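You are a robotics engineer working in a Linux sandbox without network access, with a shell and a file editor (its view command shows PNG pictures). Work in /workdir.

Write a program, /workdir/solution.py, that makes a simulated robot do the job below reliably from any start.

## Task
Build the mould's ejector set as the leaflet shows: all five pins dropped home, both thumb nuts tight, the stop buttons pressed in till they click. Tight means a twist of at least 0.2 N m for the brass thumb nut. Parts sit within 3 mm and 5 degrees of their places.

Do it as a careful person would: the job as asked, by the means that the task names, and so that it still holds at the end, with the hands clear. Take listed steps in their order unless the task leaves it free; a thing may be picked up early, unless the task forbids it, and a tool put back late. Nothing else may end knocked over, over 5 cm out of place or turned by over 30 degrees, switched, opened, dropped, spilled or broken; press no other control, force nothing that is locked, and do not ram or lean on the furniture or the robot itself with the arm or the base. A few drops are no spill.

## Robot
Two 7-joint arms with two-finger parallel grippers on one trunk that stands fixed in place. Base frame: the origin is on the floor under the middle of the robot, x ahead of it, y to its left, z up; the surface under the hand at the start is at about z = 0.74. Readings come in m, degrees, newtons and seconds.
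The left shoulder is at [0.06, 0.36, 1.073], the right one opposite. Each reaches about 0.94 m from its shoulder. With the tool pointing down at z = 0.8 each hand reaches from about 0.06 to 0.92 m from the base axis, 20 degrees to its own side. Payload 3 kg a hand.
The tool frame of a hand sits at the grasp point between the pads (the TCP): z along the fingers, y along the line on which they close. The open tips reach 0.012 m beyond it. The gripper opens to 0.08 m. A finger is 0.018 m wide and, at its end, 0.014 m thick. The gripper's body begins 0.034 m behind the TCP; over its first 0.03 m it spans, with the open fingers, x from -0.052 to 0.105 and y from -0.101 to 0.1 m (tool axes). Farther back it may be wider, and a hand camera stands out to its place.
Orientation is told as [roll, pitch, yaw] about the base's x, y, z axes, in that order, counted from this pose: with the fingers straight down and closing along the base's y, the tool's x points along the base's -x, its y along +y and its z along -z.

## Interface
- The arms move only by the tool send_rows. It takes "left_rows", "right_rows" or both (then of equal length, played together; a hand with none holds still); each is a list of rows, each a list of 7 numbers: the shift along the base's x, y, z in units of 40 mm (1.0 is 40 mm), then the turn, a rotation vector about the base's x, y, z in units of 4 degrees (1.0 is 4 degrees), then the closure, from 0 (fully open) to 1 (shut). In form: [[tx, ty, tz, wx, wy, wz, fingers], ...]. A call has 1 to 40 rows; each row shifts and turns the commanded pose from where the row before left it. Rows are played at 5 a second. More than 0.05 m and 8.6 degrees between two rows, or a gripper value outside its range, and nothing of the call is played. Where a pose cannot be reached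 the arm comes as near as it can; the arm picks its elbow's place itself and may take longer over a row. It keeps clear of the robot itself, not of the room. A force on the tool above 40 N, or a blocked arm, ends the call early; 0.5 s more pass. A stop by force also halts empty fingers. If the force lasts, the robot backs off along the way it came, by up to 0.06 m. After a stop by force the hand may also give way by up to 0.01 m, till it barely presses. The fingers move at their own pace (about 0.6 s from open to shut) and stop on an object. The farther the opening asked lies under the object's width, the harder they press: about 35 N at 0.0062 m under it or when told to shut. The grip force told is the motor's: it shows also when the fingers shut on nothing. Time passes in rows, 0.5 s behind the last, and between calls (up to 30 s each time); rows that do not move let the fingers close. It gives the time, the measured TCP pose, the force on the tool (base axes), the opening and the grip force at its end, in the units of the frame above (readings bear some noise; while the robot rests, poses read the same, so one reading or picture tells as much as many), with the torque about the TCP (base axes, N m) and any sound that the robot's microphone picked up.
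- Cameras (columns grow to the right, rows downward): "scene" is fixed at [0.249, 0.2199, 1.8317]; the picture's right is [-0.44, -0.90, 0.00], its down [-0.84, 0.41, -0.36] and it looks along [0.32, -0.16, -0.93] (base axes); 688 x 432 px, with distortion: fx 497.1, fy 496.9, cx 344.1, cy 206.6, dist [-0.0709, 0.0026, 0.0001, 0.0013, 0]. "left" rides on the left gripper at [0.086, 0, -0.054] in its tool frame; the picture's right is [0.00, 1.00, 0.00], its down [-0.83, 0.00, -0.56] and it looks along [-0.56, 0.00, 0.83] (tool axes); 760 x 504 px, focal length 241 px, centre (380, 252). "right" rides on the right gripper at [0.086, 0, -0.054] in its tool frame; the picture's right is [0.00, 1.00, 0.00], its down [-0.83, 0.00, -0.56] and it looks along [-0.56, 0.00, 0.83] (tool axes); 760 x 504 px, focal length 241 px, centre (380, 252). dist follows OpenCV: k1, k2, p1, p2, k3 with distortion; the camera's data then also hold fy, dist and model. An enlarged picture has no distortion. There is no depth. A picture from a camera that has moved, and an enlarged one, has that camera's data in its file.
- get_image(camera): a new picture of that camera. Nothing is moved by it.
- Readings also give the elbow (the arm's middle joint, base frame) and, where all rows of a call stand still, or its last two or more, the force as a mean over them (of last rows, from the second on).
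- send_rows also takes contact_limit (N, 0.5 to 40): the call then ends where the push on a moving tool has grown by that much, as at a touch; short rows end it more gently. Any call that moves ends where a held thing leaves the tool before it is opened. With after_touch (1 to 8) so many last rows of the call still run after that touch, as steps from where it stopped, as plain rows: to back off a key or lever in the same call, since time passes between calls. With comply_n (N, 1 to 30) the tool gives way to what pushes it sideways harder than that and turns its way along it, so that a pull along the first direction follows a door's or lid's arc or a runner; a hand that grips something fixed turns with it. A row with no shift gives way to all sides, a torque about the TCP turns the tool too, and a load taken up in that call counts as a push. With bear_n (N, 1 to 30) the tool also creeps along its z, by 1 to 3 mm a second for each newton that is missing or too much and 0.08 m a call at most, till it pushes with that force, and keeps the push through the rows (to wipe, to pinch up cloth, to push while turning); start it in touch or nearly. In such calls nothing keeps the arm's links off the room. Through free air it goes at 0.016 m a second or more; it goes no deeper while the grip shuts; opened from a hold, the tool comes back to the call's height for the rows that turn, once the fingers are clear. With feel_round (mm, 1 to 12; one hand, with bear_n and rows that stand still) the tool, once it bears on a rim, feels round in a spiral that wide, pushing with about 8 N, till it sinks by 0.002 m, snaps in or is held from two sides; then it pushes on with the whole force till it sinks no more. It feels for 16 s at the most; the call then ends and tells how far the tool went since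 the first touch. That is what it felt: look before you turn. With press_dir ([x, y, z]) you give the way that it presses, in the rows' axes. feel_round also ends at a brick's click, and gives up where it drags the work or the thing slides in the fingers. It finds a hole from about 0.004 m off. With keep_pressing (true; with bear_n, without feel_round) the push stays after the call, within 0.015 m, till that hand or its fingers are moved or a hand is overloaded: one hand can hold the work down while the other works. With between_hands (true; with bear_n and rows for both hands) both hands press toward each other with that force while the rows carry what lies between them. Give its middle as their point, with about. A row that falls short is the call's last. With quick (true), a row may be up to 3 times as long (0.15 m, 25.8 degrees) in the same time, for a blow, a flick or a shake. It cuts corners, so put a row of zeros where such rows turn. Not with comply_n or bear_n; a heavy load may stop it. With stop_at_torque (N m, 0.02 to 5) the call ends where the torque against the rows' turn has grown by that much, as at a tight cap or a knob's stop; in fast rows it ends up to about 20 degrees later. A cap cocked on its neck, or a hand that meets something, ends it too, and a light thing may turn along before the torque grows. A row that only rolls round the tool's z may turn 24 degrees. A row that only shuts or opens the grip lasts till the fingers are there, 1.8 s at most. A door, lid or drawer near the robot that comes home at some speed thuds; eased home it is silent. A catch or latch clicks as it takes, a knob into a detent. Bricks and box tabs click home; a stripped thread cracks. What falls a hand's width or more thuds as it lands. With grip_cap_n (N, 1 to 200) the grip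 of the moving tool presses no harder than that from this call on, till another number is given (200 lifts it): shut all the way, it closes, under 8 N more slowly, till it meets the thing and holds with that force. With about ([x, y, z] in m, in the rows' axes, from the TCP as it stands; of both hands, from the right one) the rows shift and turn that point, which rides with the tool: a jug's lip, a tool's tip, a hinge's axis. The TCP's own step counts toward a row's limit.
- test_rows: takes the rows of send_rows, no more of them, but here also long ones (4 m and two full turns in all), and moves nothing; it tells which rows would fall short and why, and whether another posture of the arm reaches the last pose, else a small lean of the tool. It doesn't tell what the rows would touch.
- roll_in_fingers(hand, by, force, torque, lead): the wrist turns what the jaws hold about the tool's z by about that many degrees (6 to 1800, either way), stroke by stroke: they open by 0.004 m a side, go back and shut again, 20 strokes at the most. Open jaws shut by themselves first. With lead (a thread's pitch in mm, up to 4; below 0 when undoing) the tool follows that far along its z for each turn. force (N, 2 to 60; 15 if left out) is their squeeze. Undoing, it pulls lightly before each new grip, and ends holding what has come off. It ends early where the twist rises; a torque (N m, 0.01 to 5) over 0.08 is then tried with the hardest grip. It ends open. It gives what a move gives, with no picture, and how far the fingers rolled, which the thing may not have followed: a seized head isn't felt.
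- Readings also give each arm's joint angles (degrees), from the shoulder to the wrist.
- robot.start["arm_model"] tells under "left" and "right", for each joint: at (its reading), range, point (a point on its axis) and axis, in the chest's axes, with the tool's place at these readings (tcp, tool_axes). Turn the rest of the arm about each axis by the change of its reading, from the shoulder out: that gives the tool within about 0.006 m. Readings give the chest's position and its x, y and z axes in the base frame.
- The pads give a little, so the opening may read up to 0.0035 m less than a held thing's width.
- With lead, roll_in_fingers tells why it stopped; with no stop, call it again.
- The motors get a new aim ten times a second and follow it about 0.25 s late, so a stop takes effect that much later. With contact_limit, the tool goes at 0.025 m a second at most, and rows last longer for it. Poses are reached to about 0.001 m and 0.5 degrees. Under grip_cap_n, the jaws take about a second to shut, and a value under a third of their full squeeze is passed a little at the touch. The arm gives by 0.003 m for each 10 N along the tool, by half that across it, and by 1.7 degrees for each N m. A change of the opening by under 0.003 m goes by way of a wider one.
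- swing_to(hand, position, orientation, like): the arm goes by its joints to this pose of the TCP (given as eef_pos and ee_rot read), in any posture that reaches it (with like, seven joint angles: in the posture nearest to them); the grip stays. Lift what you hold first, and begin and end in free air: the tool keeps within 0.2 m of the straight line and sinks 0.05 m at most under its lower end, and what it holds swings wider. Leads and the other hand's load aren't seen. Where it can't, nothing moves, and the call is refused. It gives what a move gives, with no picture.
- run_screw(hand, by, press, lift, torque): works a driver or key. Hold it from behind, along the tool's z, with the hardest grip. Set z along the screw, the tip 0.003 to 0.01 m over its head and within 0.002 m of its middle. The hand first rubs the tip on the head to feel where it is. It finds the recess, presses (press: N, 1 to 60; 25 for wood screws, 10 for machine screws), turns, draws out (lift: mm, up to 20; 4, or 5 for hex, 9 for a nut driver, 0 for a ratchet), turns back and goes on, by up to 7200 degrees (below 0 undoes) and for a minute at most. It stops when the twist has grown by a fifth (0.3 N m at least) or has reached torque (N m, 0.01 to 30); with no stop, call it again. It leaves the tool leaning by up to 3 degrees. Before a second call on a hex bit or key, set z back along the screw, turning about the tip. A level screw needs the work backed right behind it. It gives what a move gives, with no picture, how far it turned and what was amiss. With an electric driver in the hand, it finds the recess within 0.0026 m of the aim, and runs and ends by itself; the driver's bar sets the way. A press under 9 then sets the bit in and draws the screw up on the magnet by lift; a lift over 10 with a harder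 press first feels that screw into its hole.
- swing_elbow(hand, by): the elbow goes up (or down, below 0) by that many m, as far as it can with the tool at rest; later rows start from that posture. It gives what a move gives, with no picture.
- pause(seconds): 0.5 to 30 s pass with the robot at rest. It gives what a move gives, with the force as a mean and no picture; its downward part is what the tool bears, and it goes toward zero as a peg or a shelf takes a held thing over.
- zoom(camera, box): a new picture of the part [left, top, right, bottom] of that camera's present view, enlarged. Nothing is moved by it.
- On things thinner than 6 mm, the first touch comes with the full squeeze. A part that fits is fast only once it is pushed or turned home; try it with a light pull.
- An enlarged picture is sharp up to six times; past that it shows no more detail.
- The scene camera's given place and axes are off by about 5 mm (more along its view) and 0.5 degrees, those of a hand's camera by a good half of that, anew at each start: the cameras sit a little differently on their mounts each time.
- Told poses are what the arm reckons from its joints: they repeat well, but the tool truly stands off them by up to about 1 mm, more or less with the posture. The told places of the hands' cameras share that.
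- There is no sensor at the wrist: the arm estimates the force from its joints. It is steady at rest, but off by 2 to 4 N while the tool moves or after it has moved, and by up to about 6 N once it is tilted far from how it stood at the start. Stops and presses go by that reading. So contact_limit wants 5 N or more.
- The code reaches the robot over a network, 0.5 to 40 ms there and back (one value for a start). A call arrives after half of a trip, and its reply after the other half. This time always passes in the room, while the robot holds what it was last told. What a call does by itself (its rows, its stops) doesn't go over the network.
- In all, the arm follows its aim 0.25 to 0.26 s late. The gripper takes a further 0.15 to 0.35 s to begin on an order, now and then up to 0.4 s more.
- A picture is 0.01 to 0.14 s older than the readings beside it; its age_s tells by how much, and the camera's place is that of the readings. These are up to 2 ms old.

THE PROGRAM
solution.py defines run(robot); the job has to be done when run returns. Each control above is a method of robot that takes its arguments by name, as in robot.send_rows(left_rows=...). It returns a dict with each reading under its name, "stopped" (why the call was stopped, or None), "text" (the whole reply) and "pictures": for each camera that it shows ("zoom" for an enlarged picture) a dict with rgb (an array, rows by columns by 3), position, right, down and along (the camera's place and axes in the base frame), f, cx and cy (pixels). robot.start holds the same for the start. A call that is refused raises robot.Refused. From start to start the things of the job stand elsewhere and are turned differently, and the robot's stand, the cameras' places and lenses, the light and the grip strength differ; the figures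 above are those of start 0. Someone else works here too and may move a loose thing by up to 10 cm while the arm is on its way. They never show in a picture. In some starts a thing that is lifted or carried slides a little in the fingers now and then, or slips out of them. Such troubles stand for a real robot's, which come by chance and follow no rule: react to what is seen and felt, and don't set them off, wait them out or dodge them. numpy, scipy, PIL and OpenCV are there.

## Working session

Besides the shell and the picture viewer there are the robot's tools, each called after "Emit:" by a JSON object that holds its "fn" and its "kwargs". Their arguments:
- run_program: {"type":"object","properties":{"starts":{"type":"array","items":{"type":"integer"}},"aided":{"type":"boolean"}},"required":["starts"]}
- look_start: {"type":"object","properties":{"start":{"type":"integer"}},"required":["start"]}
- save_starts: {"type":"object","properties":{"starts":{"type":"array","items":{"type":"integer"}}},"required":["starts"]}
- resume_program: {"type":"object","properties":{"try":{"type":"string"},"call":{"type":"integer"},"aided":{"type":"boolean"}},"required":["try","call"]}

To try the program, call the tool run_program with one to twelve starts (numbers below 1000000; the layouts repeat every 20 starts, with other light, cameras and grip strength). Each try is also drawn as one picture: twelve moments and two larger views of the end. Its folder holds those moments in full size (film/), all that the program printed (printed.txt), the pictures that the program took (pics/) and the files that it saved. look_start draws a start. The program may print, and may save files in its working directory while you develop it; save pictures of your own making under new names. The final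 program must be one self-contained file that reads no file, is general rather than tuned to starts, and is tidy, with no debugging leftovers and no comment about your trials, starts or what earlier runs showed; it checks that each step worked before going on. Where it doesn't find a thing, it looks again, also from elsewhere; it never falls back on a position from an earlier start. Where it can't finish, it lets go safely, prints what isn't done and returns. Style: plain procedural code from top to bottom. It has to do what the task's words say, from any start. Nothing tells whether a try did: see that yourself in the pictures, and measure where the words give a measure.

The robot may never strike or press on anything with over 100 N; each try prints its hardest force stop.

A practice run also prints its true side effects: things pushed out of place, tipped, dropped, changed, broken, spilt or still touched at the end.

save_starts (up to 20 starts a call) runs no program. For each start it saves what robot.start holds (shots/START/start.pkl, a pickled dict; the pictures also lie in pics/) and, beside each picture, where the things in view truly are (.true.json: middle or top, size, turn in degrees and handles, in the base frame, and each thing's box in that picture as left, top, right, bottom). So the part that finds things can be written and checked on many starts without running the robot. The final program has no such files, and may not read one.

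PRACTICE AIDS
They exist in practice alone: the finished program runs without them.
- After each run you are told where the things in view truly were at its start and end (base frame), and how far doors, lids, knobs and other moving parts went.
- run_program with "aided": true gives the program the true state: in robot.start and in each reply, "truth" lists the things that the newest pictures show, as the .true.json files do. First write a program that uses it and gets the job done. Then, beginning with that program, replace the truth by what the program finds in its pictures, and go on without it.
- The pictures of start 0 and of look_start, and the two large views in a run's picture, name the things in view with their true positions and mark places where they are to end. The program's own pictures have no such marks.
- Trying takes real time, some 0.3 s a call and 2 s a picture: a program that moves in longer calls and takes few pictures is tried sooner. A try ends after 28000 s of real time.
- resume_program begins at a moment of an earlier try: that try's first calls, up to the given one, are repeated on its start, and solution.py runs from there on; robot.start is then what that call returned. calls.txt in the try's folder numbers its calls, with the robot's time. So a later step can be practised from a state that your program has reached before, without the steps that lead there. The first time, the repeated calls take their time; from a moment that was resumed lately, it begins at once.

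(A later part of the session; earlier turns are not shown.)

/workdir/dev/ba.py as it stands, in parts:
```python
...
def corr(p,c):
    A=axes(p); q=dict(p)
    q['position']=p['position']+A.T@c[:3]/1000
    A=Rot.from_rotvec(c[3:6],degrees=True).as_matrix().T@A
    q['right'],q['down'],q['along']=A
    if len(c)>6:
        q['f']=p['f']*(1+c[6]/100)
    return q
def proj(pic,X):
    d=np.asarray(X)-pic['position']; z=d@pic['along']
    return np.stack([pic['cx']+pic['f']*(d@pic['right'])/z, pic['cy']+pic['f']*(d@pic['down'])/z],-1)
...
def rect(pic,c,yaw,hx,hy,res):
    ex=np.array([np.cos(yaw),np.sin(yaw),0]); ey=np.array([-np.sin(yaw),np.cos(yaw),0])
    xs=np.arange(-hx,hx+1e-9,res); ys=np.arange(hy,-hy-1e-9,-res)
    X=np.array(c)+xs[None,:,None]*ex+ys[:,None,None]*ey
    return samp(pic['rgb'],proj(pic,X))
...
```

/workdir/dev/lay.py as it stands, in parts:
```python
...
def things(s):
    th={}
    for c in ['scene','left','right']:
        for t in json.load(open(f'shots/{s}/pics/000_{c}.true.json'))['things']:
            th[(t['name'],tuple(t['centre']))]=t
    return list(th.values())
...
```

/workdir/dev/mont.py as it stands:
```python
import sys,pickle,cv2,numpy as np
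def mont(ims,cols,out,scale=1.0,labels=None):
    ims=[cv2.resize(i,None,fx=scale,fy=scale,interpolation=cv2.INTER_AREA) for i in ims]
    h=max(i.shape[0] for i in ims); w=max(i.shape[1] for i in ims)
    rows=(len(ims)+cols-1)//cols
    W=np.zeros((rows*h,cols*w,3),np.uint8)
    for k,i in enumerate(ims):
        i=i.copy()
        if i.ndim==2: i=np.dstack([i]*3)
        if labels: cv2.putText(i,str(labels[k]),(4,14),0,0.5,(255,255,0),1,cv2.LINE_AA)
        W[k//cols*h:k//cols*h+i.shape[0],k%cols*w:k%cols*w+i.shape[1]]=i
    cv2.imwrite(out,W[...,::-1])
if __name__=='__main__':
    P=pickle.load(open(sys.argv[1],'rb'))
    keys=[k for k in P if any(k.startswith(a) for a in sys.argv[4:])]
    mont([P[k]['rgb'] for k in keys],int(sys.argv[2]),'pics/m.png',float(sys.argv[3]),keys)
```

Emit:
{"fn": "run_program", "kwargs": {"starts": [0,1,2,3,4,5,6,7,8,9]}}

```text
start 0: the program ran to its end; ended at 7 s after 12 calls; force stops 0; side effects: none; picture: runs/017_start0/film.png
truly, at the start (base frame, m): mould core plate middle [0.511, 0.082, 0.803], turned 122.0 degrees; ejector pin middle [0.566, -0.092, 0.79], turned -81.0 degrees; ejector pin middle [0.573, -0.142, 0.79], turned -81.0 degrees; ejector pin middle [0.581, -0.191, 0.79], turned -81.0 degrees; ejector pin middle [0.588, -0.241, 0.79], turned -81.0 degrees; bronze sprue pin middle [0.518, -0.115, 0.79], turned -81.0 degrees; die spring middle [0.683, -0.048, 0.755], turned 60.0 degrees; spacer rail middle [0.503, 0.483, 0.771], turned -62.0 degrees; die spring middle [0.703, -0.101, 0.755], turned -18.0 degrees; spacer rail middle [0.715, 0.192, 0.771], turned -27.0 degrees; red retainer plate middle [0.498, 0.258, 0.757], turned -8.0 degrees; green back plate middle [0.682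, 0.388, 0.746], turned 94.0 degrees; brass thumb nut middle [0.724, 0.082, 0.747], turned -55.0 degrees; black stop button middle [0.528, -0.179, 0.78], turned -81.0 degrees; brass thumb nut middle [0.666, -0.326, 0.747], turned -84.0 degrees; black stop button middle [0.536, -0.233, 0.78], turned -81.0 degrees
truly, at the end (base frame, m): mould core plate middle [0.511, 0.082, 0.803], turned 122.0 degrees; ejector pin middle [0.566, -0.092, 0.79], turned -81.0 degrees; ejector pin middle [0.573, -0.142, 0.79], turned -81.0 degrees; ejector pin middle [0.581, -0.191, 0.79], turned -81.0 degrees; ejector pin middle [0.588, -0.241, 0.79], turned -81.0 degrees; bronze sprue pin middle [0.518, -0.115, 0.79], turned -81.0 degrees; die spring middle [0.683, -0.048, 0.755], turned 60.0 degrees; spacer rail middle [0.503, 0.483, 0.771], turned -62.0 degrees; die spring middle [0.703, -0.101, 0.755], turned -18.0 degrees; spacer rail middle [0.715, 0.192, 0.771], turned -27.0 degrees; red retainer plate middle [0.498, 0.258, 0.757], turned -8.0 degrees; green back plate middle [0.682, 0.388, 0.746], turned 94.0 degrees; brass thumb nut middle [0.724, 0.082, 0.747], turned -55.0 degrees; black stop button middle [0.528, -0.179, 0.78], turned -81.0 degrees; brass thumb nut middle [0.666, -0.326, 0.747], turned -84.0 degrees; black stop button middle [0.536, -0.233, 0.78], turned -81.0 degrees
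{'stopped': None, 'text': 'every row is in reach', 'every row is in reach': '', 'pictures': {}}
{'stopped': None, 'text': 'left hand would fall short: row 1, 2 (row 1: the arm is stretched; short by 0.538 m and 14.0 degrees; no clear posture reaches the last pose from here)', 'left hand would fall short': 'row 1, 2 (row 1: the arm is stretched; short by 0.538 m and 14.0 degrees; no clear posture reaches the last pose from here)', 'pictures': {}}
None [3.90944552e-04 7.00000000e-04 8.40951804e-05] [-0.00040906  0.001      -0.0007159 ]
None [ 0.00029094 -0.0003     -0.0001159 ] [9.09445517e-05 1.00000000e-04 1.58409518e-03]

start 1: the program ran to its end; ended at 8 s after 12 calls; force stops 0; side effects: none; picture: runs/017_start1/film.png
truly, at the start (base frame, m): mould core plate middle [0.461, 0.079, 0.803], turned -51.0 degrees; ejector pin middle [0.647, -0.101, 0.79], turned -92.0 degrees; ejector pin middle [0.645, -0.151, 0.79], turned -92.0 degrees; ejector pin middle [0.644, -0.201, 0.79], turned -92.0 degrees; ejector pin middle [0.643, -0.251, 0.79], turned -92.0 degrees; bronze sprue pin middle [0.597, -0.115, 0.79], turned -92.0 degrees; die spring middle [0.664, 0.014, 0.755], turned -91.0 degrees; spacer rail middle [0.704, 0.476, 0.771], turned -140.0 degrees; die spring middle [0.612, 0.119, 0.755], turned 115.0 degrees; spacer rail middle [0.499, 0.392, 0.771], turned 17.0 degrees; red retainer plate middle [0.679, 0.264, 0.757], turned -96.0 degrees; green back plate middle [0.381, 0.321, 0.746], turned -91.0 degrees; brass thumb nut middle [0.504, -0.251, 0.747], turned 149.0 degrees; black stop button middle [0.595, -0.18, 0.78], turned -92.0 degrees; brass thumb nut middle [0.383, -0.097, 0.747], turned -160.0 degrees; black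 stop button middle [0.593, -0.235, 0.78], turned -92.0 degrees
truly, at the end (base frame, m): mould core plate middle [0.461, 0.079, 0.803], turned -51.0 degrees; ejector pin middle [0.647, -0.101, 0.79], turned -92.0 degrees; ejector pin middle [0.645, -0.151, 0.79], turned -92.0 degrees; ejector pin middle [0.644, -0.201, 0.79], turned -92.0 degrees; ejector pin middle [0.643, -0.251, 0.79], turned -92.0 degrees; bronze sprue pin middle [0.597, -0.115, 0.79], turned -92.0 degrees; die spring middle [0.664, 0.014, 0.755], turned -91.0 degrees; spacer rail middle [0.704, 0.476, 0.771], turned -140.0 degrees; die spring middle [0.612, 0.119, 0.755], turned 115.0 degrees; spacer rail middle [0.499, 0.392, 0.771], turned 17.0 degrees; red retainer plate middle [0.679, 0.264, 0.757], turned -96.0 degrees; green back plate middle [0.381, 0.321, 0.746], turned -91.0 degrees; brass thumb nut middle [0.504, -0.251, 0.747], turned 149.0 degrees; black stop button middle [0.595, -0.18, 0.78], turned -92.0 degrees; brass thumb nut middle [0.383, -0.097, 0.747], turned -160.0 degrees; black stop button middle [0.593, -0.235, 0.78], turned -92.0 degrees
{'stopped': None, 'text': 'every row is in reach', 'every row is in reach': '', 'pictures': {}}
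{'stopped': None, 'text': 'left hand would fall short: row 1, 2 (row 1: the arm is stretched; short by 0.562 m and 16.0 degrees; no clear posture reaches the last pose from here)', 'left hand would fall short': 'row 1, 2 (row 1: the arm is stretched; short by 0.562 m and 16.0 degrees; no clear posture reaches the last pose from here)', 'pictures': {}}
None [ 0.00069094  0.0004     -0.0002159 ] [ 0.00019094 -0.0003      0.0005841 ]
None [ 9.09445517e-05 -2.00000000e-04  5.84095180e-04] [0.00069094 0.0012     0.0007841 ]

start 2: the program ran to its end; ended at 7 s after 12 calls; force stops 0; side effects: none; picture: runs/017_start2/film.png
truly, at the start (base frame, m): mould core plate middle [0.626, 0.026, 0.803], turned 4.0 degrees; ejector pin middle [0.698, -0.183, 0.79], turned -85.0 degrees; ejector pin middle [0.702, -0.233, 0.79], turned -85.0 degrees; ejector pin middle [0.706, -0.283, 0.79], turned -85.0 degrees; ejector pin middle [0.71, -0.333, 0.79], turned -85.0 degrees; bronze sprue pin middle [0.649, -0.202, 0.79], turned -85.0 degrees; die spring middle [0.527, -0.46, 0.755], turned 27.0 degrees; spacer rail middle [0.608, 0.485, 0.771], turned 42.0 degrees; die spring middle [0.516, -0.256, 0.755], turned -138.0 degrees; spacer rail middle [0.626, 0.267, 0.771], turned 128.0 degrees; red retainer plate middle [0.561, 0.157, 0.757], turned -2.0 degrees; green back plate middle [0.398, 0.211, 0.746], turned -114.0 degrees; brass thumb nut middle [0.534, -0.108, 0.747], turned -173.0 degrees; black stop button middle [0.654, -0.267, 0.78], turned -85.0 degrees; brass thumb nut middle [0.434, -0.13, 0.747], turned 1.0 degrees; black stop button middle [0.659, -0.322, 0.78], turned -85.0 degrees
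truly, at the end (base frame, m): mould core plate middle [0.626, 0.026, 0.803], turned 4.0 degrees; ejector pin middle [0.698, -0.183, 0.79], turned -85.0 degrees; ejector pin middle [0.702, -0.233, 0.79], turned -85.0 degrees; ejector pin middle [0.706, -0.283, 0.79], turned -85.0 degrees; ejector pin middle [0.71, -0.333, 0.79], turned -85.0 degrees; bronze sprue pin middle [0.649, -0.202, 0.79], turned -85.0 degrees; die spring middle [0.527, -0.46, 0.755], turned 27.0 degrees; spacer rail middle [0.608, 0.485, 0.771], turned 42.0 degrees; die spring middle [0.516, -0.256, 0.755], turned -138.0 degrees; spacer rail middle [0.626, 0.267, 0.771], turned 128.0 degrees; red retainer plate middle [0.561, 0.157, 0.757], turned -2.0 degrees; green back plate middle [0.398, 0.211, 0.746], turned -114.0 degrees; brass thumb nut middle [0.534, -0.108, 0.747], turned -173.0 degrees; black stop button middle [0.654, -0.267, 0.78], turned -85.0 degrees; brass thumb nut middle [0.434, -0.13, 0.747], turned 1.0 degrees; black stop button middle [0.659, -0.322, 0.78], turned -85.0 degrees
{'stopped': None, 'text': 'every row is in reach', 'every row is in reach': '', 'pictures': {}}
{'stopped': None, 'text': 'left hand would fall short: row 1, 2 (row 1: the arm is stretched; short by 0.573 m and 15.0 degrees; no clear posture reaches the last pose from here)', 'left hand would fall short': 'row 1, 2 (row 1: the arm is stretched; short by 0.573 m and 15.0 degrees; no clear posture reaches the last pose from here)', 'pictures': {}}
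None [-0.00040906  0.0003      0.0001841 ] [-3.09055448e-04  1.00000000e-03 -1.59048196e-05]
None [-0.00020906 -0.0003      0.0002841 ] [-0.00020906 -0.0004      0.0005841 ]

start 3: the program ran to its end; ended at 8 s after 12 calls; force stops 0; side effects: none; picture: runs/017_start3/film.png
truly, at the start (base frame, m): mould core plate middle [0.61, -0.075, 0.803], turned -103.0 degrees; ejector pin middle [0.75, -0.273, 0.79], turned -96.0 degrees; ejector pin middle [0.745, -0.323, 0.79], turned -96.0 degrees; ejector pin middle [0.739, -0.373, 0.79], turned -96.0 degrees; ejector pin middle [0.734, -0.422, 0.79], turned -96.0 degrees; bronze sprue pin middle [0.699, -0.283, 0.79], turned -96.0 degrees; die spring middle [0.505, -0.336, 0.755], turned 126.0 degrees; spacer rail middle [0.483, 0.068, 0.771], turned -6.0 degrees; die spring middle [0.468, -0.066, 0.755], turned -167.0 degrees; spacer rail middle [0.84, 0.395, 0.771], turned 69.0 degrees; red retainer plate middle [0.668, 0.148, 0.757], turned 136.0 degrees; green back plate middle [0.564, 0.453, 0.746], turned 131.0 degrees; brass thumb nut middle [0.453, -0.181, 0.747], turned -118.0 degrees; black stop button middle [0.692, -0.348, 0.78], turned -96.0 degrees; brass thumb nut middle [0.515, -0.25, 0.747], turned 16.0 degrees; black stop button middle [0.686, -0.402, 0.78], turned -96.0 degrees
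truly, at the end (base frame, m): mould core plate middle [0.61, -0.075, 0.803], turned -103.0 degrees; ejector pin middle [0.75, -0.273, 0.79], turned -96.0 degrees; ejector pin middle [0.745, -0.323, 0.79], turned -96.0 degrees; ejector pin middle [0.739, -0.373, 0.79], turned -96.0 degrees; ejector pin middle [0.734, -0.422, 0.79], turned -96.0 degrees; bronze sprue pin middle [0.699, -0.283, 0.79], turned -96.0 degrees; die spring middle [0.505, -0.336, 0.755], turned 126.0 degrees; spacer rail middle [0.483, 0.068, 0.771], turned -6.0 degrees; die spring middle [0.468, -0.066, 0.755], turned -167.0 degrees; spacer rail middle [0.84, 0.395, 0.771], turned 69.0 degrees; red retainer plate middle [0.668, 0.148, 0.757], turned 136.0 degrees; green back plate middle [0.564, 0.453, 0.746], turned 131.0 degrees; brass thumb nut middle [0.453, -0.181, 0.747], turned -118.0 degrees; black stop button middle [0.692, -0.348, 0.78], turned -96.0 degrees; brass thumb nut middle [0.515, -0.25, 0.747], turned 16.0 degrees; black stop button middle [0.686, -0.402, 0.78], turned -96.0 degrees
{'stopped': None, 'text': 'every row is in reach', 'every row is in reach': '', 'pictures': {}}
{'stopped': None, 'text': 'left hand would fall short: row 1, 2 (row 1: the arm is stretched; short by 0.596 m and 13.0 degrees; no clear posture reaches the last pose from here)', 'left hand would fall short': 'row 1, 2 (row 1: the arm is stretched; short by 0.596 m and 13.0 degrees; no clear posture reaches the last pose from here)', 'pictures': {}}
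None [-0.00040906  0.0005     -0.0002159 ] [-0.00020906 -0.0002     -0.0001159 ]
None [-0.00030906 -0.0008     -0.0001159 ] [ 0.00019094  0.0002     -0.0003159 ]

start 4: the program ran to its end; ended at 8 s after 12 calls; force stops 0; side effects: none; picture: runs/017_start4/film.png
truly, at the start (base frame, m): mould core plate middle [0.507, 0.014, 0.803], turned 98.0 degrees; ejector pin middle [0.616, -0.163, 0.79], turned -87.0 degrees; ejector pin middle [0.618, -0.213, 0.79], turned -87.0 degrees; ejector pin middle [0.621, -0.263, 0.79], turned -87.0 degrees; ejector pin middle [0.624, -0.313, 0.79], turned -87.0 degrees; bronze sprue pin middle [0.567, -0.18, 0.79], turned -87.0 degrees; die spring middle [0.612, 0.003, 0.755], turned 99.0 degrees; spacer rail middle [0.412, 0.485, 0.771], turned -60.0 degrees; die spring middle [0.495, -0.155, 0.755], turned -146.0 degrees; spacer rail middle [0.696, 0.374, 0.771], turned -23.0 degrees; red retainer plate middle [0.354, 0.071, 0.757], turned -111.0 degrees; green back plate middle [0.601, 0.251, 0.746], turned -170.0 degrees; brass thumb nut middle [0.462, -0.216, 0.747], turned -44.0 degrees; black stop button middle [0.57, -0.245, 0.78], turned -87.0 degrees; brass thumb nut middle [0.373, -0.212, 0.747], turned 62.0 degrees; black stop button middle [0.573, -0.3, 0.78], turned -87.0 degrees
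truly, at the end (base frame, m): mould core plate middle [0.507, 0.014, 0.803], turned 98.0 degrees; ejector pin middle [0.616, -0.163, 0.79], turned -87.0 degrees; ejector pin middle [0.618, -0.213, 0.79], turned -87.0 degrees; ejector pin middle [0.621, -0.263, 0.79], turned -87.0 degrees; ejector pin middle [0.624, -0.313, 0.79], turned -87.0 degrees; bronze sprue pin middle [0.567, -0.18, 0.79], turned -87.0 degrees; die spring middle [0.612, 0.003, 0.755], turned 99.0 degrees; spacer rail middle [0.412, 0.485, 0.771], turned -60.0 degrees; die spring middle [0.495, -0.155, 0.755], turned -146.0 degrees; spacer rail middle [0.696, 0.374, 0.771], turned -23.0 degrees; red retainer plate middle [0.354, 0.071, 0.757], turned -111.0 degrees; green back plate middle [0.601, 0.251, 0.746], turned -170.0 degrees; brass thumb nut middle [0.462, -0.216, 0.747], turned -44.0 degrees; black stop button middle [0.57, -0.245, 0.78], turned -87.0 degrees; brass thumb nut middle [0.373, -0.212, 0.747], turned 62.0 degrees; black stop button middle [0.573, -0.3, 0.78], turned -87.0 degrees
{'stopped': None, 'text': 'every row is in reach', 'every row is in reach': '', 'pictures': {}}
{'stopped': None, 'text': 'left hand would fall short: row 1, 2 (row 1: the arm is stretched; short by 0.562 m and 14.0 degrees; no clear posture reaches the last pose from here)', 'left hand would fall short': 'row 1, 2 (row 1: the arm is stretched; short by 0.562 m and 14.0 degrees; no clear posture reaches the last pose from here)', 'pictures': {}}
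None [-0.00010906  0.0012      0.0007841 ] [-0.00030906  0.0006     -0.0002159 ]
None [-6.09055448e-04  1.00000000e-04 -1.21590482e-03] [-1.09055448e-04 -1.00000000e-04 -2.15904820e-04]

start 5: the program ran to its end; ended at 8 s after 12 calls; force stops 0; side effects: none; picture: runs/017_start5/film.png
truly, at the start (base frame, m): mould core plate middle [0.506, 0.092, 0.803], turned 147.0 degrees; ejector pin middle [0.638, -0.214, 0.79], turned -109.0 degrees; ejector pin middle [0.621, -0.261, 0.79], turned -109.0 degrees; ejector pin middle [0.605, -0.308, 0.79], turned -109.0 degrees; ejector pin middle [0.588, -0.356, 0.79], turned -109.0 degrees; bronze sprue pin middle [0.586, -0.212, 0.79], turned -109.0 degrees; die spring middle [0.404, -0.286, 0.755], turned 76.0 degrees; spacer rail middle [0.528, 0.479, 0.771], turned -176.0 degrees; die spring middle [0.657, -0.11, 0.755], turned -137.0 degrees; spacer rail middle [0.751, 0.426, 0.771], turned -115.0 degrees; red retainer plate middle [0.518, 0.251, 0.757], turned 0.0 degrees; green back plate middle [0.518, 0.343, 0.746], turned -166.0 degrees; brass thumb nut middle [0.409, -0.198, 0.747], turned 122.0 degrees; black stop button middle [0.564, -0.273, 0.78], turned -109.0 degrees; brass thumb nut middle [0.716, 0.02, 0.747], turned -60.0 degrees; black stop button middle [0.546, -0.325, 0.78], turned -109.0 degrees
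truly, at the end (base frame, m): mould core plate middle [0.506, 0.092, 0.803], turned 147.0 degrees; ejector pin middle [0.638, -0.214, 0.79], turned -109.0 degrees; ejector pin middle [0.621, -0.261, 0.79], turned -109.0 degrees; ejector pin middle [0.605, -0.308, 0.79], turned -109.0 degrees; ejector pin middle [0.588, -0.356, 0.79], turned -109.0 degrees; bronze sprue pin middle [0.586, -0.212, 0.79], turned -109.0 degrees; die spring middle [0.404, -0.286, 0.755], turned 76.0 degrees; spacer rail middle [0.528, 0.479, 0.771], turned -176.0 degrees; die spring middle [0.657, -0.11, 0.755], turned -137.0 degrees; spacer rail middle [0.751, 0.426, 0.771], turned -115.0 degrees; red retainer plate middle [0.518, 0.251, 0.757], turned 0.0 degrees; green back plate middle [0.518, 0.343, 0.746], turned -166.0 degrees; brass thumb nut middle [0.409, -0.198, 0.747], turned 122.0 degrees; black stop button middle [0.564, -0.273, 0.78], turned -109.0 degrees; brass thumb nut middle [0.716, 0.02, 0.747], turned -60.0 degrees; black stop button middle [0.546, -0.325, 0.78], turned -109.0 degrees
{'stopped': None, 'text': 'every row is in reach', 'every row is in reach': '', 'pictures': {}}
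{'stopped': None, 'text': 'left hand would fall short: row 1, 2 (row 1: the arm is stretched; short by 0.56 m and 14.0 degrees; no clear posture reaches the last pose from here)', 'left hand would fall short': 'row 1, 2 (row 1: the arm is stretched; short by 0.56 m and 14.0 degrees; no clear posture reaches the last pose from here)', 'pictures': {}}
None [ 0.00089094  0.0004     -0.0005159 ] [-0.00070906 -0.0003     -0.0009159 ]
None [-0.00120906 -0.0007      0.0004841 ] [3.90944552e-04 1.00000000e-04 1.18409518e-03]

start 6: the program ran to its end; ended at 8 s after 12 calls; force stops 0; side effects: none; picture: runs/017_start6/film.png
truly, at the start (base frame, m): mould core plate middle [0.491, -0.022, 0.803], turned -11.0 degrees; ejector pin middle [0.539, -0.151, 0.79], turned -80.0 degrees; ejector pin middle [0.547, -0.2, 0.79], turned -80.0 degrees; ejector pin middle [0.556, -0.249, 0.79], turned -80.0 degrees; ejector pin middle [0.564, -0.298, 0.79], turned -80.0 degrees; bronze sprue pin middle [0.492, -0.174, 0.79], turned -80.0 degrees; die spring middle [0.394, -0.243, 0.755], turned -140.0 degrees; spacer rail middle [0.46, 0.485, 0.771], turned 174.0 degrees; die spring middle [0.54, 0.099, 0.755], turned -42.0 degrees; spacer rail middle [0.729, 0.43, 0.771], turned 118.0 degrees; red retainer plate middle [0.543, 0.162, 0.757], turned 1.0 degrees; green back plate middle [0.578, 0.378, 0.746], turned 155.0 degrees; brass thumb nut middle [0.632, -0.093, 0.747], turned 79.0 degrees; black stop button middle [0.503, -0.238, 0.78], turned -80.0 degrees; brass thumb nut middle [0.488, -0.37, 0.747], turned -165.0 degrees; black stop button middle [0.512, -0.292, 0.78], turned -80.0 degrees
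truly, at the end (base frame, m): mould core plate middle [0.491, -0.022, 0.803], turned -11.0 degrees; ejector pin middle [0.539, -0.151, 0.79], turned -80.0 degrees; ejector pin middle [0.547, -0.2, 0.79], turned -80.0 degrees; ejector pin middle [0.556, -0.249, 0.79], turned -80.0 degrees; ejector pin middle [0.564, -0.298, 0.79], turned -80.0 degrees; bronze sprue pin middle [0.492, -0.174, 0.79], turned -80.0 degrees; die spring middle [0.394, -0.243, 0.755], turned -140.0 degrees; spacer rail middle [0.46, 0.485, 0.771], turned 174.0 degrees; die spring middle [0.54, 0.099, 0.755], turned -42.0 degrees; spacer rail middle [0.729, 0.43, 0.771], turned 118.0 degrees; red retainer plate middle [0.543, 0.162, 0.757], turned 1.0 degrees; green back plate middle [0.578, 0.378, 0.746], turned 155.0 degrees; brass thumb nut middle [0.632, -0.093, 0.747], turned 79.0 degrees; black stop button middle [0.503, -0.238, 0.78], turned -80.0 degrees; brass thumb nut middle [0.488, -0.37, 0.747], turned -165.0 degrees; black stop button middle [0.512, -0.292, 0.78], turned -80.0 degrees
{'stopped': None, 'text': 'every row is in reach', 'every row is in reach': '', 'pictures': {}}
{'stopped': None, 'text': 'left hand would fall short: row 1, 2 (row 1: the arm is stretched; short by 0.58 m and 17.0 degrees; no clear posture reaches the last pose from here)', 'left hand would fall short': 'row 1, 2 (row 1: the arm is stretched; short by 0.58 m and 17.0 degrees; no clear posture reaches the last pose from here)', 'pictures': {}}
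None [ 0.00039094 -0.0004      0.0007841 ] [-0.00010906  0.0004     -0.0005159 ]
None [ 0.00059094  0.0002     -0.0007159 ] [ 9.09445517e-05  4.00000000e-04 -6.15904820e-04]

start 7: the program ran to its end; ended at 7 s after 12 calls; force stops 0; side effects: none; picture: runs/017_start7/film.png
truly, at the start (base frame, m): mould core plate middle [0.492, -0.086, 0.803], turned -81.0 degrees; ejector pin middle [0.537, -0.24, 0.79], turned -85.0 degrees; ejector pin middle [0.541, -0.289, 0.79], turned -85.0 degrees; ejector pin middle [0.546, -0.339, 0.79], turned -85.0 degrees; ejector pin middle [0.55, -0.389, 0.79], turned -85.0 degrees; bronze sprue pin middle [0.488, -0.259, 0.79], turned -85.0 degrees; die spring middle [0.65, -0.346, 0.755], turned -154.0 degrees; spacer rail middle [0.465, 0.126, 0.771], turned 147.0 degrees; die spring middle [0.541, -0.508, 0.755], turned -121.0 degrees; spacer rail middle [0.357, 0.27, 0.771], turned -156.0 degrees; red retainer plate middle [0.338, -0.144, 0.757], turned 76.0 degrees; green back plate middle [0.307, 0.088, 0.746], turned -122.0 degrees; brass thumb nut middle [0.307, -0.316, 0.747], turned 148.0 degrees; black stop button middle [0.494, -0.324, 0.78], turned -85.0 degrees; brass thumb nut middle [0.651, -0.302, 0.747], turned 101.0 degrees; black stop button middle [0.499, -0.378, 0.78], turned -85.0 degrees
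truly, at the end (base frame, m): mould core plate middle [0.492, -0.086, 0.803], turned -81.0 degrees; ejector pin middle [0.537, -0.24, 0.79], turned -85.0 degrees; ejector pin middle [0.541, -0.289, 0.79], turned -85.0 degrees; ejector pin middle [0.546, -0.339, 0.79], turned -85.0 degrees; ejector pin middle [0.55, -0.389, 0.79], turned -85.0 degrees; bronze sprue pin middle [0.488, -0.259, 0.79], turned -85.0 degrees; die spring middle [0.65, -0.346, 0.755], turned -154.0 degrees; spacer rail middle [0.465, 0.126, 0.771], turned 147.0 degrees; die spring middle [0.541, -0.508, 0.755], turned -121.0 degrees; spacer rail middle [0.357, 0.27, 0.771], turned -156.0 degrees; red retainer plate middle [0.338, -0.144, 0.757], turned 76.0 degrees; green back plate middle [0.307, 0.088, 0.746], turned -122.0 degrees; brass thumb nut middle [0.307, -0.316, 0.747], turned 148.0 degrees; black stop button middle [0.494, -0.324, 0.78], turned -85.0 degrees; brass thumb nut middle [0.651, -0.302, 0.747], turned 101.0 degrees; black stop button middle [0.499, -0.378, 0.78], turned -85.0 degrees
{'stopped': None, 'text': 'every row is in reach', 'every row is in reach': '', 'pictures': {}}
{'stopped': None, 'text': 'left hand would fall short: row 1, 2 (row 1: the arm is stretched; short by 0.622 m and 16.0 degrees; no clear posture reaches the last pose from here)', 'left hand would fall short': 'row 1, 2 (row 1: the arm is stretched; short by 0.622 m and 16.0 degrees; no clear posture reaches the last pose from here)', 'pictures': {}}
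None [-0.00060906  0.0006      0.0011841 ] [-7.09055448e-04  5.00000000e-04 -1.59048196e-05]
None [-0.00080906  0.         -0.0005159 ] [ 0.00079094 -0.0006      0.0002841 ]

start 8: the program ran to its end; ended at 8 s after 12 calls; force stops 0; side effects: none; picture: runs/017_start8/film.png
truly, at the start (base frame, m): mould core plate middle [0.63, 0.035, 0.803], turned -100.0 degrees; ejector pin middle [0.615, -0.163, 0.79], turned -83.0 degrees; ejector pin middle [0.621, -0.212, 0.79], turned -83.0 degrees; ejector pin middle [0.627, -0.262, 0.79], turned -83.0 degrees; ejector pin middle [0.634, -0.311, 0.79], turned -83.0 degrees; bronze sprue pin middle [0.567, -0.184, 0.79], turned -83.0 degrees; die spring middle [0.465, -0.328, 0.755], turned 69.0 degrees; spacer rail middle [0.649, 0.299, 0.771], turned -62.0 degrees; die spring middle [0.471, -0.124, 0.755], turned 157.0 degrees; spacer rail middle [0.515, 0.469, 0.771], turned 179.0 degrees; red retainer plate middle [0.449, 0.198, 0.757], turned 52.0 degrees; green back plate middle [0.489, 0.358, 0.746], turned 162.0 degrees; brass thumb nut middle [0.39, 0.006, 0.747], turned -116.0 degrees; black stop button middle [0.575, -0.248, 0.78], turned -83.0 degrees; brass thumb nut middle [0.696, -0.212, 0.747], turned -160.0 degrees; black stop button middle [0.582, -0.303, 0.78], turned -83.0 degrees
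truly, at the end (base frame, m): mould core plate middle [0.63, 0.035, 0.803], turned -100.0 degrees; ejector pin middle [0.615, -0.163, 0.79], turned -83.0 degrees; ejector pin middle [0.621, -0.212, 0.79], turned -83.0 degrees; ejector pin middle [0.627, -0.262, 0.79], turned -83.0 degrees; ejector pin middle [0.634, -0.311, 0.79], turned -83.0 degrees; bronze sprue pin middle [0.567, -0.184, 0.79], turned -83.0 degrees; die spring middle [0.465, -0.328, 0.755], turned 69.0 degrees; spacer rail middle [0.649, 0.299, 0.771], turned -62.0 degrees; die spring middle [0.471, -0.124, 0.755], turned 157.0 degrees; spacer rail middle [0.515, 0.469, 0.771], turned 179.0 degrees; red retainer plate middle [0.449, 0.198, 0.757], turned 52.0 degrees; green back plate middle [0.489, 0.358, 0.746], turned 162.0 degrees; brass thumb nut middle [0.39, 0.006, 0.747], turned -116.0 degrees; black stop button middle [0.575, -0.248, 0.78], turned -83.0 degrees; brass thumb nut middle [0.696, -0.212, 0.747], turned -160.0 degrees; black stop button middle [0.582, -0.303, 0.78], turned -83.0 degrees
{'stopped': None, 'text': 'every row is in reach', 'every row is in reach': '', 'pictures': {}}
{'stopped': None, 'text': 'left hand would fall short: row 1, 2 (row 1: the arm is stretched; short by 0.535 m and 15.0 degrees; no clear posture reaches the last pose from here)', 'left hand would fall short': 'row 1, 2 (row 1: the arm is stretched; short by 0.535 m and 15.0 degrees; no clear posture reaches the last pose from here)', 'pictures': {}}
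None [-0.00060906  0.0003     -0.0006159 ] [ 5.90944552e-04 -1.00000000e-04 -8.15904820e-04]
None [-0.00030906 -0.0007     -0.0008159 ] [0.00049094 0.         0.0009841 ]

start 9: the program ran to its end; ended at 7 s after 12 calls; force stops 0; side effects: none; picture: runs/017_start9/film.png
truly, at the start (base frame, m): mould core plate middle [0.299, -0.041, 0.803], turned -95.0 degrees; ejector pin middle [0.563, -0.198, 0.79], turned -101.0 degrees; ejector pin middle [0.554, -0.247, 0.79], turned -101.0 degrees; ejector pin middle [0.544, -0.296, 0.79], turned -101.0 degrees; ejector pin middle [0.534, -0.345, 0.79], turned -101.0 degrees; bronze sprue pin middle [0.512, -0.203, 0.79], turned -101.0 degrees; die spring middle [0.547, -0.445, 0.755], turned -134.0 degrees; spacer rail middle [0.531, 0.338, 0.771], turned 51.0 degrees; die spring middle [0.458, -0.055, 0.755], turned 125.0 degrees; spacer rail middle [0.491, 0.503, 0.771], turned 167.0 degrees; red retainer plate middle [0.488, 0.156, 0.757], turned -140.0 degrees; green back plate middle [0.337, 0.272, 0.746], turned 73.0 degrees; brass thumb nut middle [0.544, 0.025, 0.747], turned 4.0 degrees; black stop button middle [0.499, -0.267, 0.78], turned -101.0 degrees; brass thumb nut middle [0.385, -0.211, 0.747], turned 15.0 degrees; black stop button middle [0.488, -0.321, 0.78], turned -101.0 degrees
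truly, at the end (base frame, m): mould core plate middle [0.299, -0.041, 0.803], turned -95.0 degrees; ejector pin middle [0.563, -0.198, 0.79], turned -101.0 degrees; ejector pin middle [0.554, -0.247, 0.79], turned -101.0 degrees; ejector pin middle [0.544, -0.296, 0.79], turned -101.0 degrees; ejector pin middle [0.534, -0.345, 0.79], turned -101.0 degrees; bronze sprue pin middle [0.512, -0.203, 0.79], turned -101.0 degrees; die spring middle [0.547, -0.445, 0.755], turned -134.0 degrees; spacer rail middle [0.531, 0.338, 0.771], turned 51.0 degrees; die spring middle [0.458, -0.055, 0.755], turned 125.0 degrees; spacer rail middle [0.491, 0.503, 0.771], turned 167.0 degrees; red retainer plate middle [0.488, 0.156, 0.757], turned -140.0 degrees; green back plate middle [0.337, 0.272, 0.746], turned 73.0 degrees; brass thumb nut middle [0.544, 0.025, 0.747], turned 4.0 degrees; black stop button middle [0.499, -0.267, 0.78], turned -101.0 degrees; brass thumb nut middle [0.385, -0.211, 0.747], turned 15.0 degrees; black stop button middle [0.488, -0.321, 0.78], turned -101.0 degrees
{'stopped': None, 'text': 'every row is in reach', 'every row is in reach': '', 'pictures': {}}
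{'stopped': None, 'text': 'left hand would fall short: row 1, 2 (row 1: the arm is stretched; short by 0.57 m and 17.0 degrees; no clear posture reaches the last pose from here)', 'left hand would fall short': 'row 1, 2 (row 1: the arm is stretched; short by 0.57 m and 17.0 degrees; no clear posture reaches the last pose from here)', 'pictures': {}}
None [1.90944552e-04 1.00000000e-04 4.84095180e-04] [-0.00030906  0.0007      0.0007841 ]
None [ 1.90944552e-04 -1.30000000e-03 -1.59048196e-05] [-7.09055448e-04 -1.00000000e-04 -5.15904820e-04]
```

```bash
cd /workdir; python3 - <<'E'
import pickle,sys
sys.path.insert(0,'dev')
from mont import mont
ims=[]
for s in (3,8):
    P=pickle.load(open(f'runs/017_start{s}/pics.pkl','rb'))
    ims+=[P[k]['rgb'] for k in ('left0z','left1z','right0z','right1z','left1','right0')]
    print({k:v for k,v in P['left0z'].items() if k!='rgb'})
mont(ims,3,'pics/m.png',0.85)
E
```

```text
{'position': array([0.5587, 0.4196, 1.2189]), 'right': array([0.    , 1.    , 0.0015]), 'down': array([ 9.765e-01, -4.000e-04,  2.155e-01]), 'along': array([ 0.2155,  0.0015, -0.9765]), 'f': 381.6, 'cx': 380.0, 'cy': 367.6, 'age_s': 0.052}
{'position': array([0.5596, 0.4208, 1.2191]), 'right': array([ 0.0014,  1.    , -0.0056]), 'down': array([ 9.772e-01, -3.000e-04,  2.121e-01]), 'along': array([ 0.2121, -0.0058, -0.9772]), 'f': 381.6, 'cx': 380.0, 'cy': 367.6, 'age_s': 0.029}
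```

View /workdir/pics/m.png

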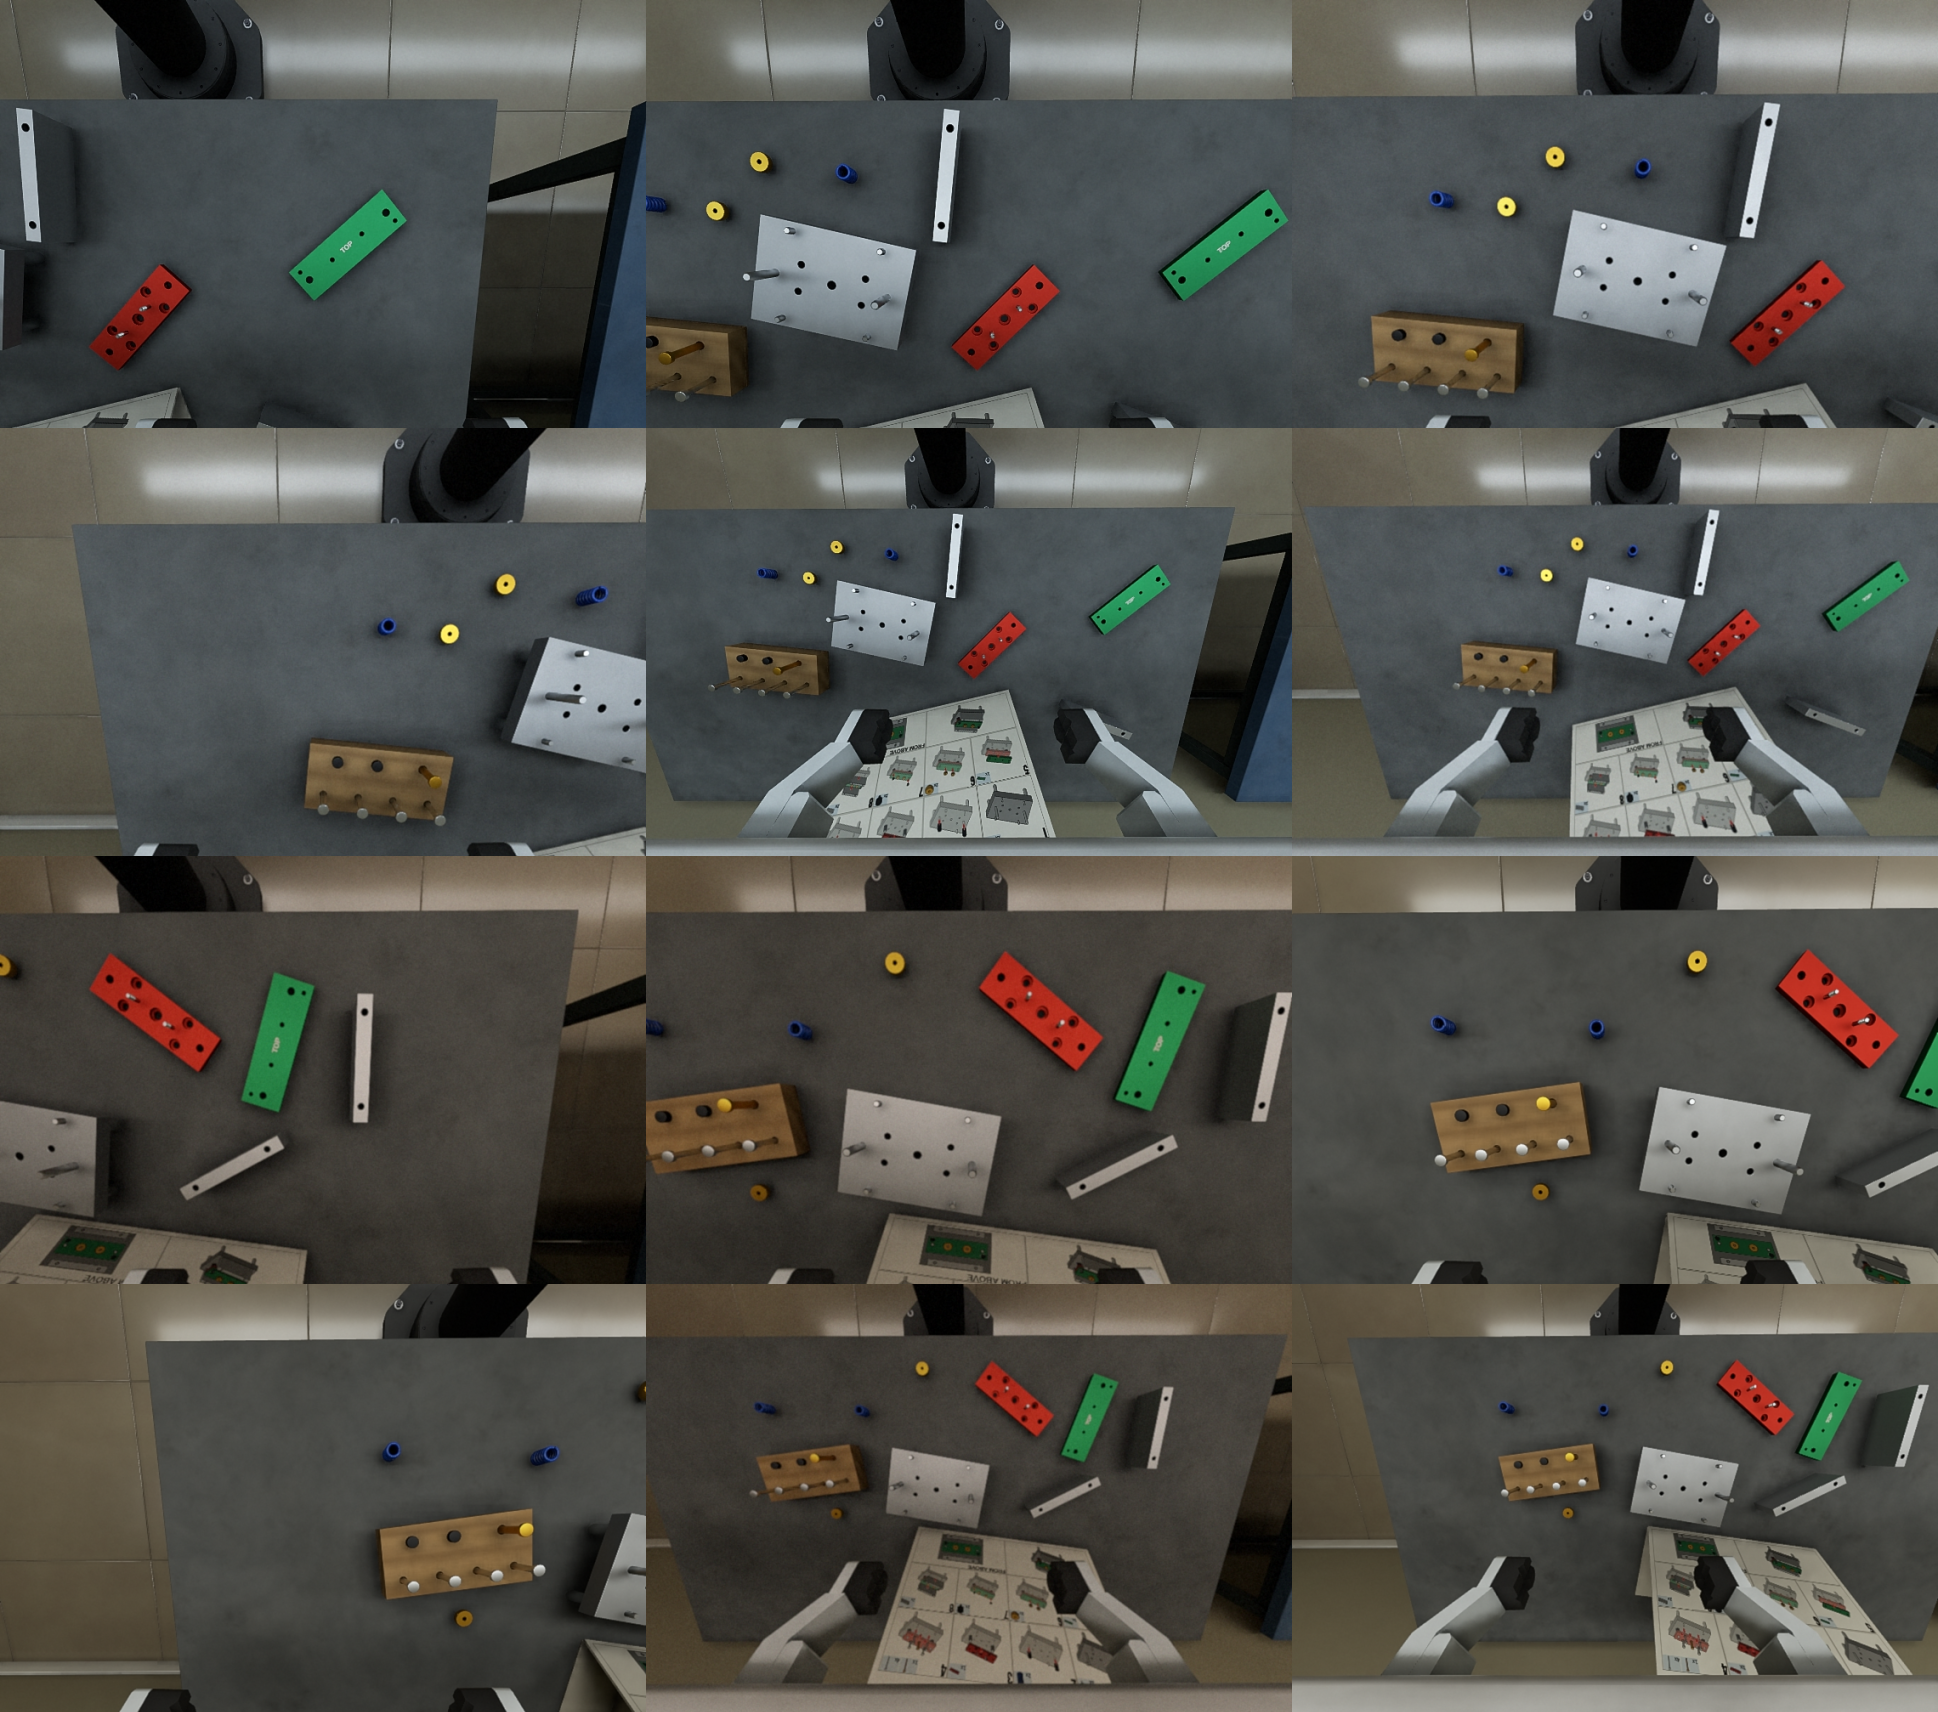

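```bash
cd /workdir; python3 - <<'E'
import pickle,sys,json,numpy as np,cv2
sys.path.insert(0,'dev')
from mont import mont
from lay import things
import ba
for s in range(20):
    for t in things(s):
        if t['name'][:3] not in ('mou','eje','bro','die','spa','red','gre','bra','bla'): print(s,t)
print({t['foot_top_z'][0] for s in range(20) for t in things(s) if t['name'][:3]=='mou'})
P=pickle.load(open('runs/017_start0/pics.pkl','rb'))
ims=[]
for k in ('left0','left1','right0','right1'):
    im=cv2.resize(P[k]['rgb'],None,fx=2,fy=2)
    c=np.array([0.96,0.009]); a=np.radians(-88); u=np.array([np.cos(a),np.sin(a)]); v=np.array([-u[1],u[0]])
    for (x,y,z) in [(sx*0.21,yy,zz) for sx in (-1,1) for yy,zz in ((-0.0965,0.74),(0.0965,0.74),(0,1.005),(-0.048,0.8725))]:
        q=ba.proj(P[k],np.r_[c+x*u+y*v,z])*2
        cv2.circle(im,(int(q[0]),int(q[1])),4,(255,0,255),-1)
    ims.append(im[500:1008,300:1260])
Q=pickle.load(open('runs/003_start0/pics.pkl','rb'))
for k in ('rack0','rack1'):
    p=ba.corr(Q[k],np.array([0.55,-0.07,-0.79,0.23,0.16,0.25]))
    im=ba.rect(p,[0.5523,-0.1704,0.78],np.radians(-81),0.12,0.0635,0.00025).astype(np.uint8).copy()
    for x in range(-120,121,10): cv2.line(im,(480+x*4,0),(480+x*4,12 if x%50 else 30),(255,255,255),1)
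    for y in range(-60,61,10): cv2.line(im,(0,254+y*4),(12 if y%50 else 30,254+y*4),(255,255,255),1)
    ims.append(im)
mont(ims,2,'pics/m.png',0.9)
E
```

```text
14 {'name': 'leaflet', 'centre': [0.808, 0.093, 0.873], 'size': [0.42, 0.193, 0.265], 'yaw': -81.0, 'tilt': 0, 'foot_top_z': [0.74, 1.005], 'box': [455, 234, 760, 443]}
{0.74}
```

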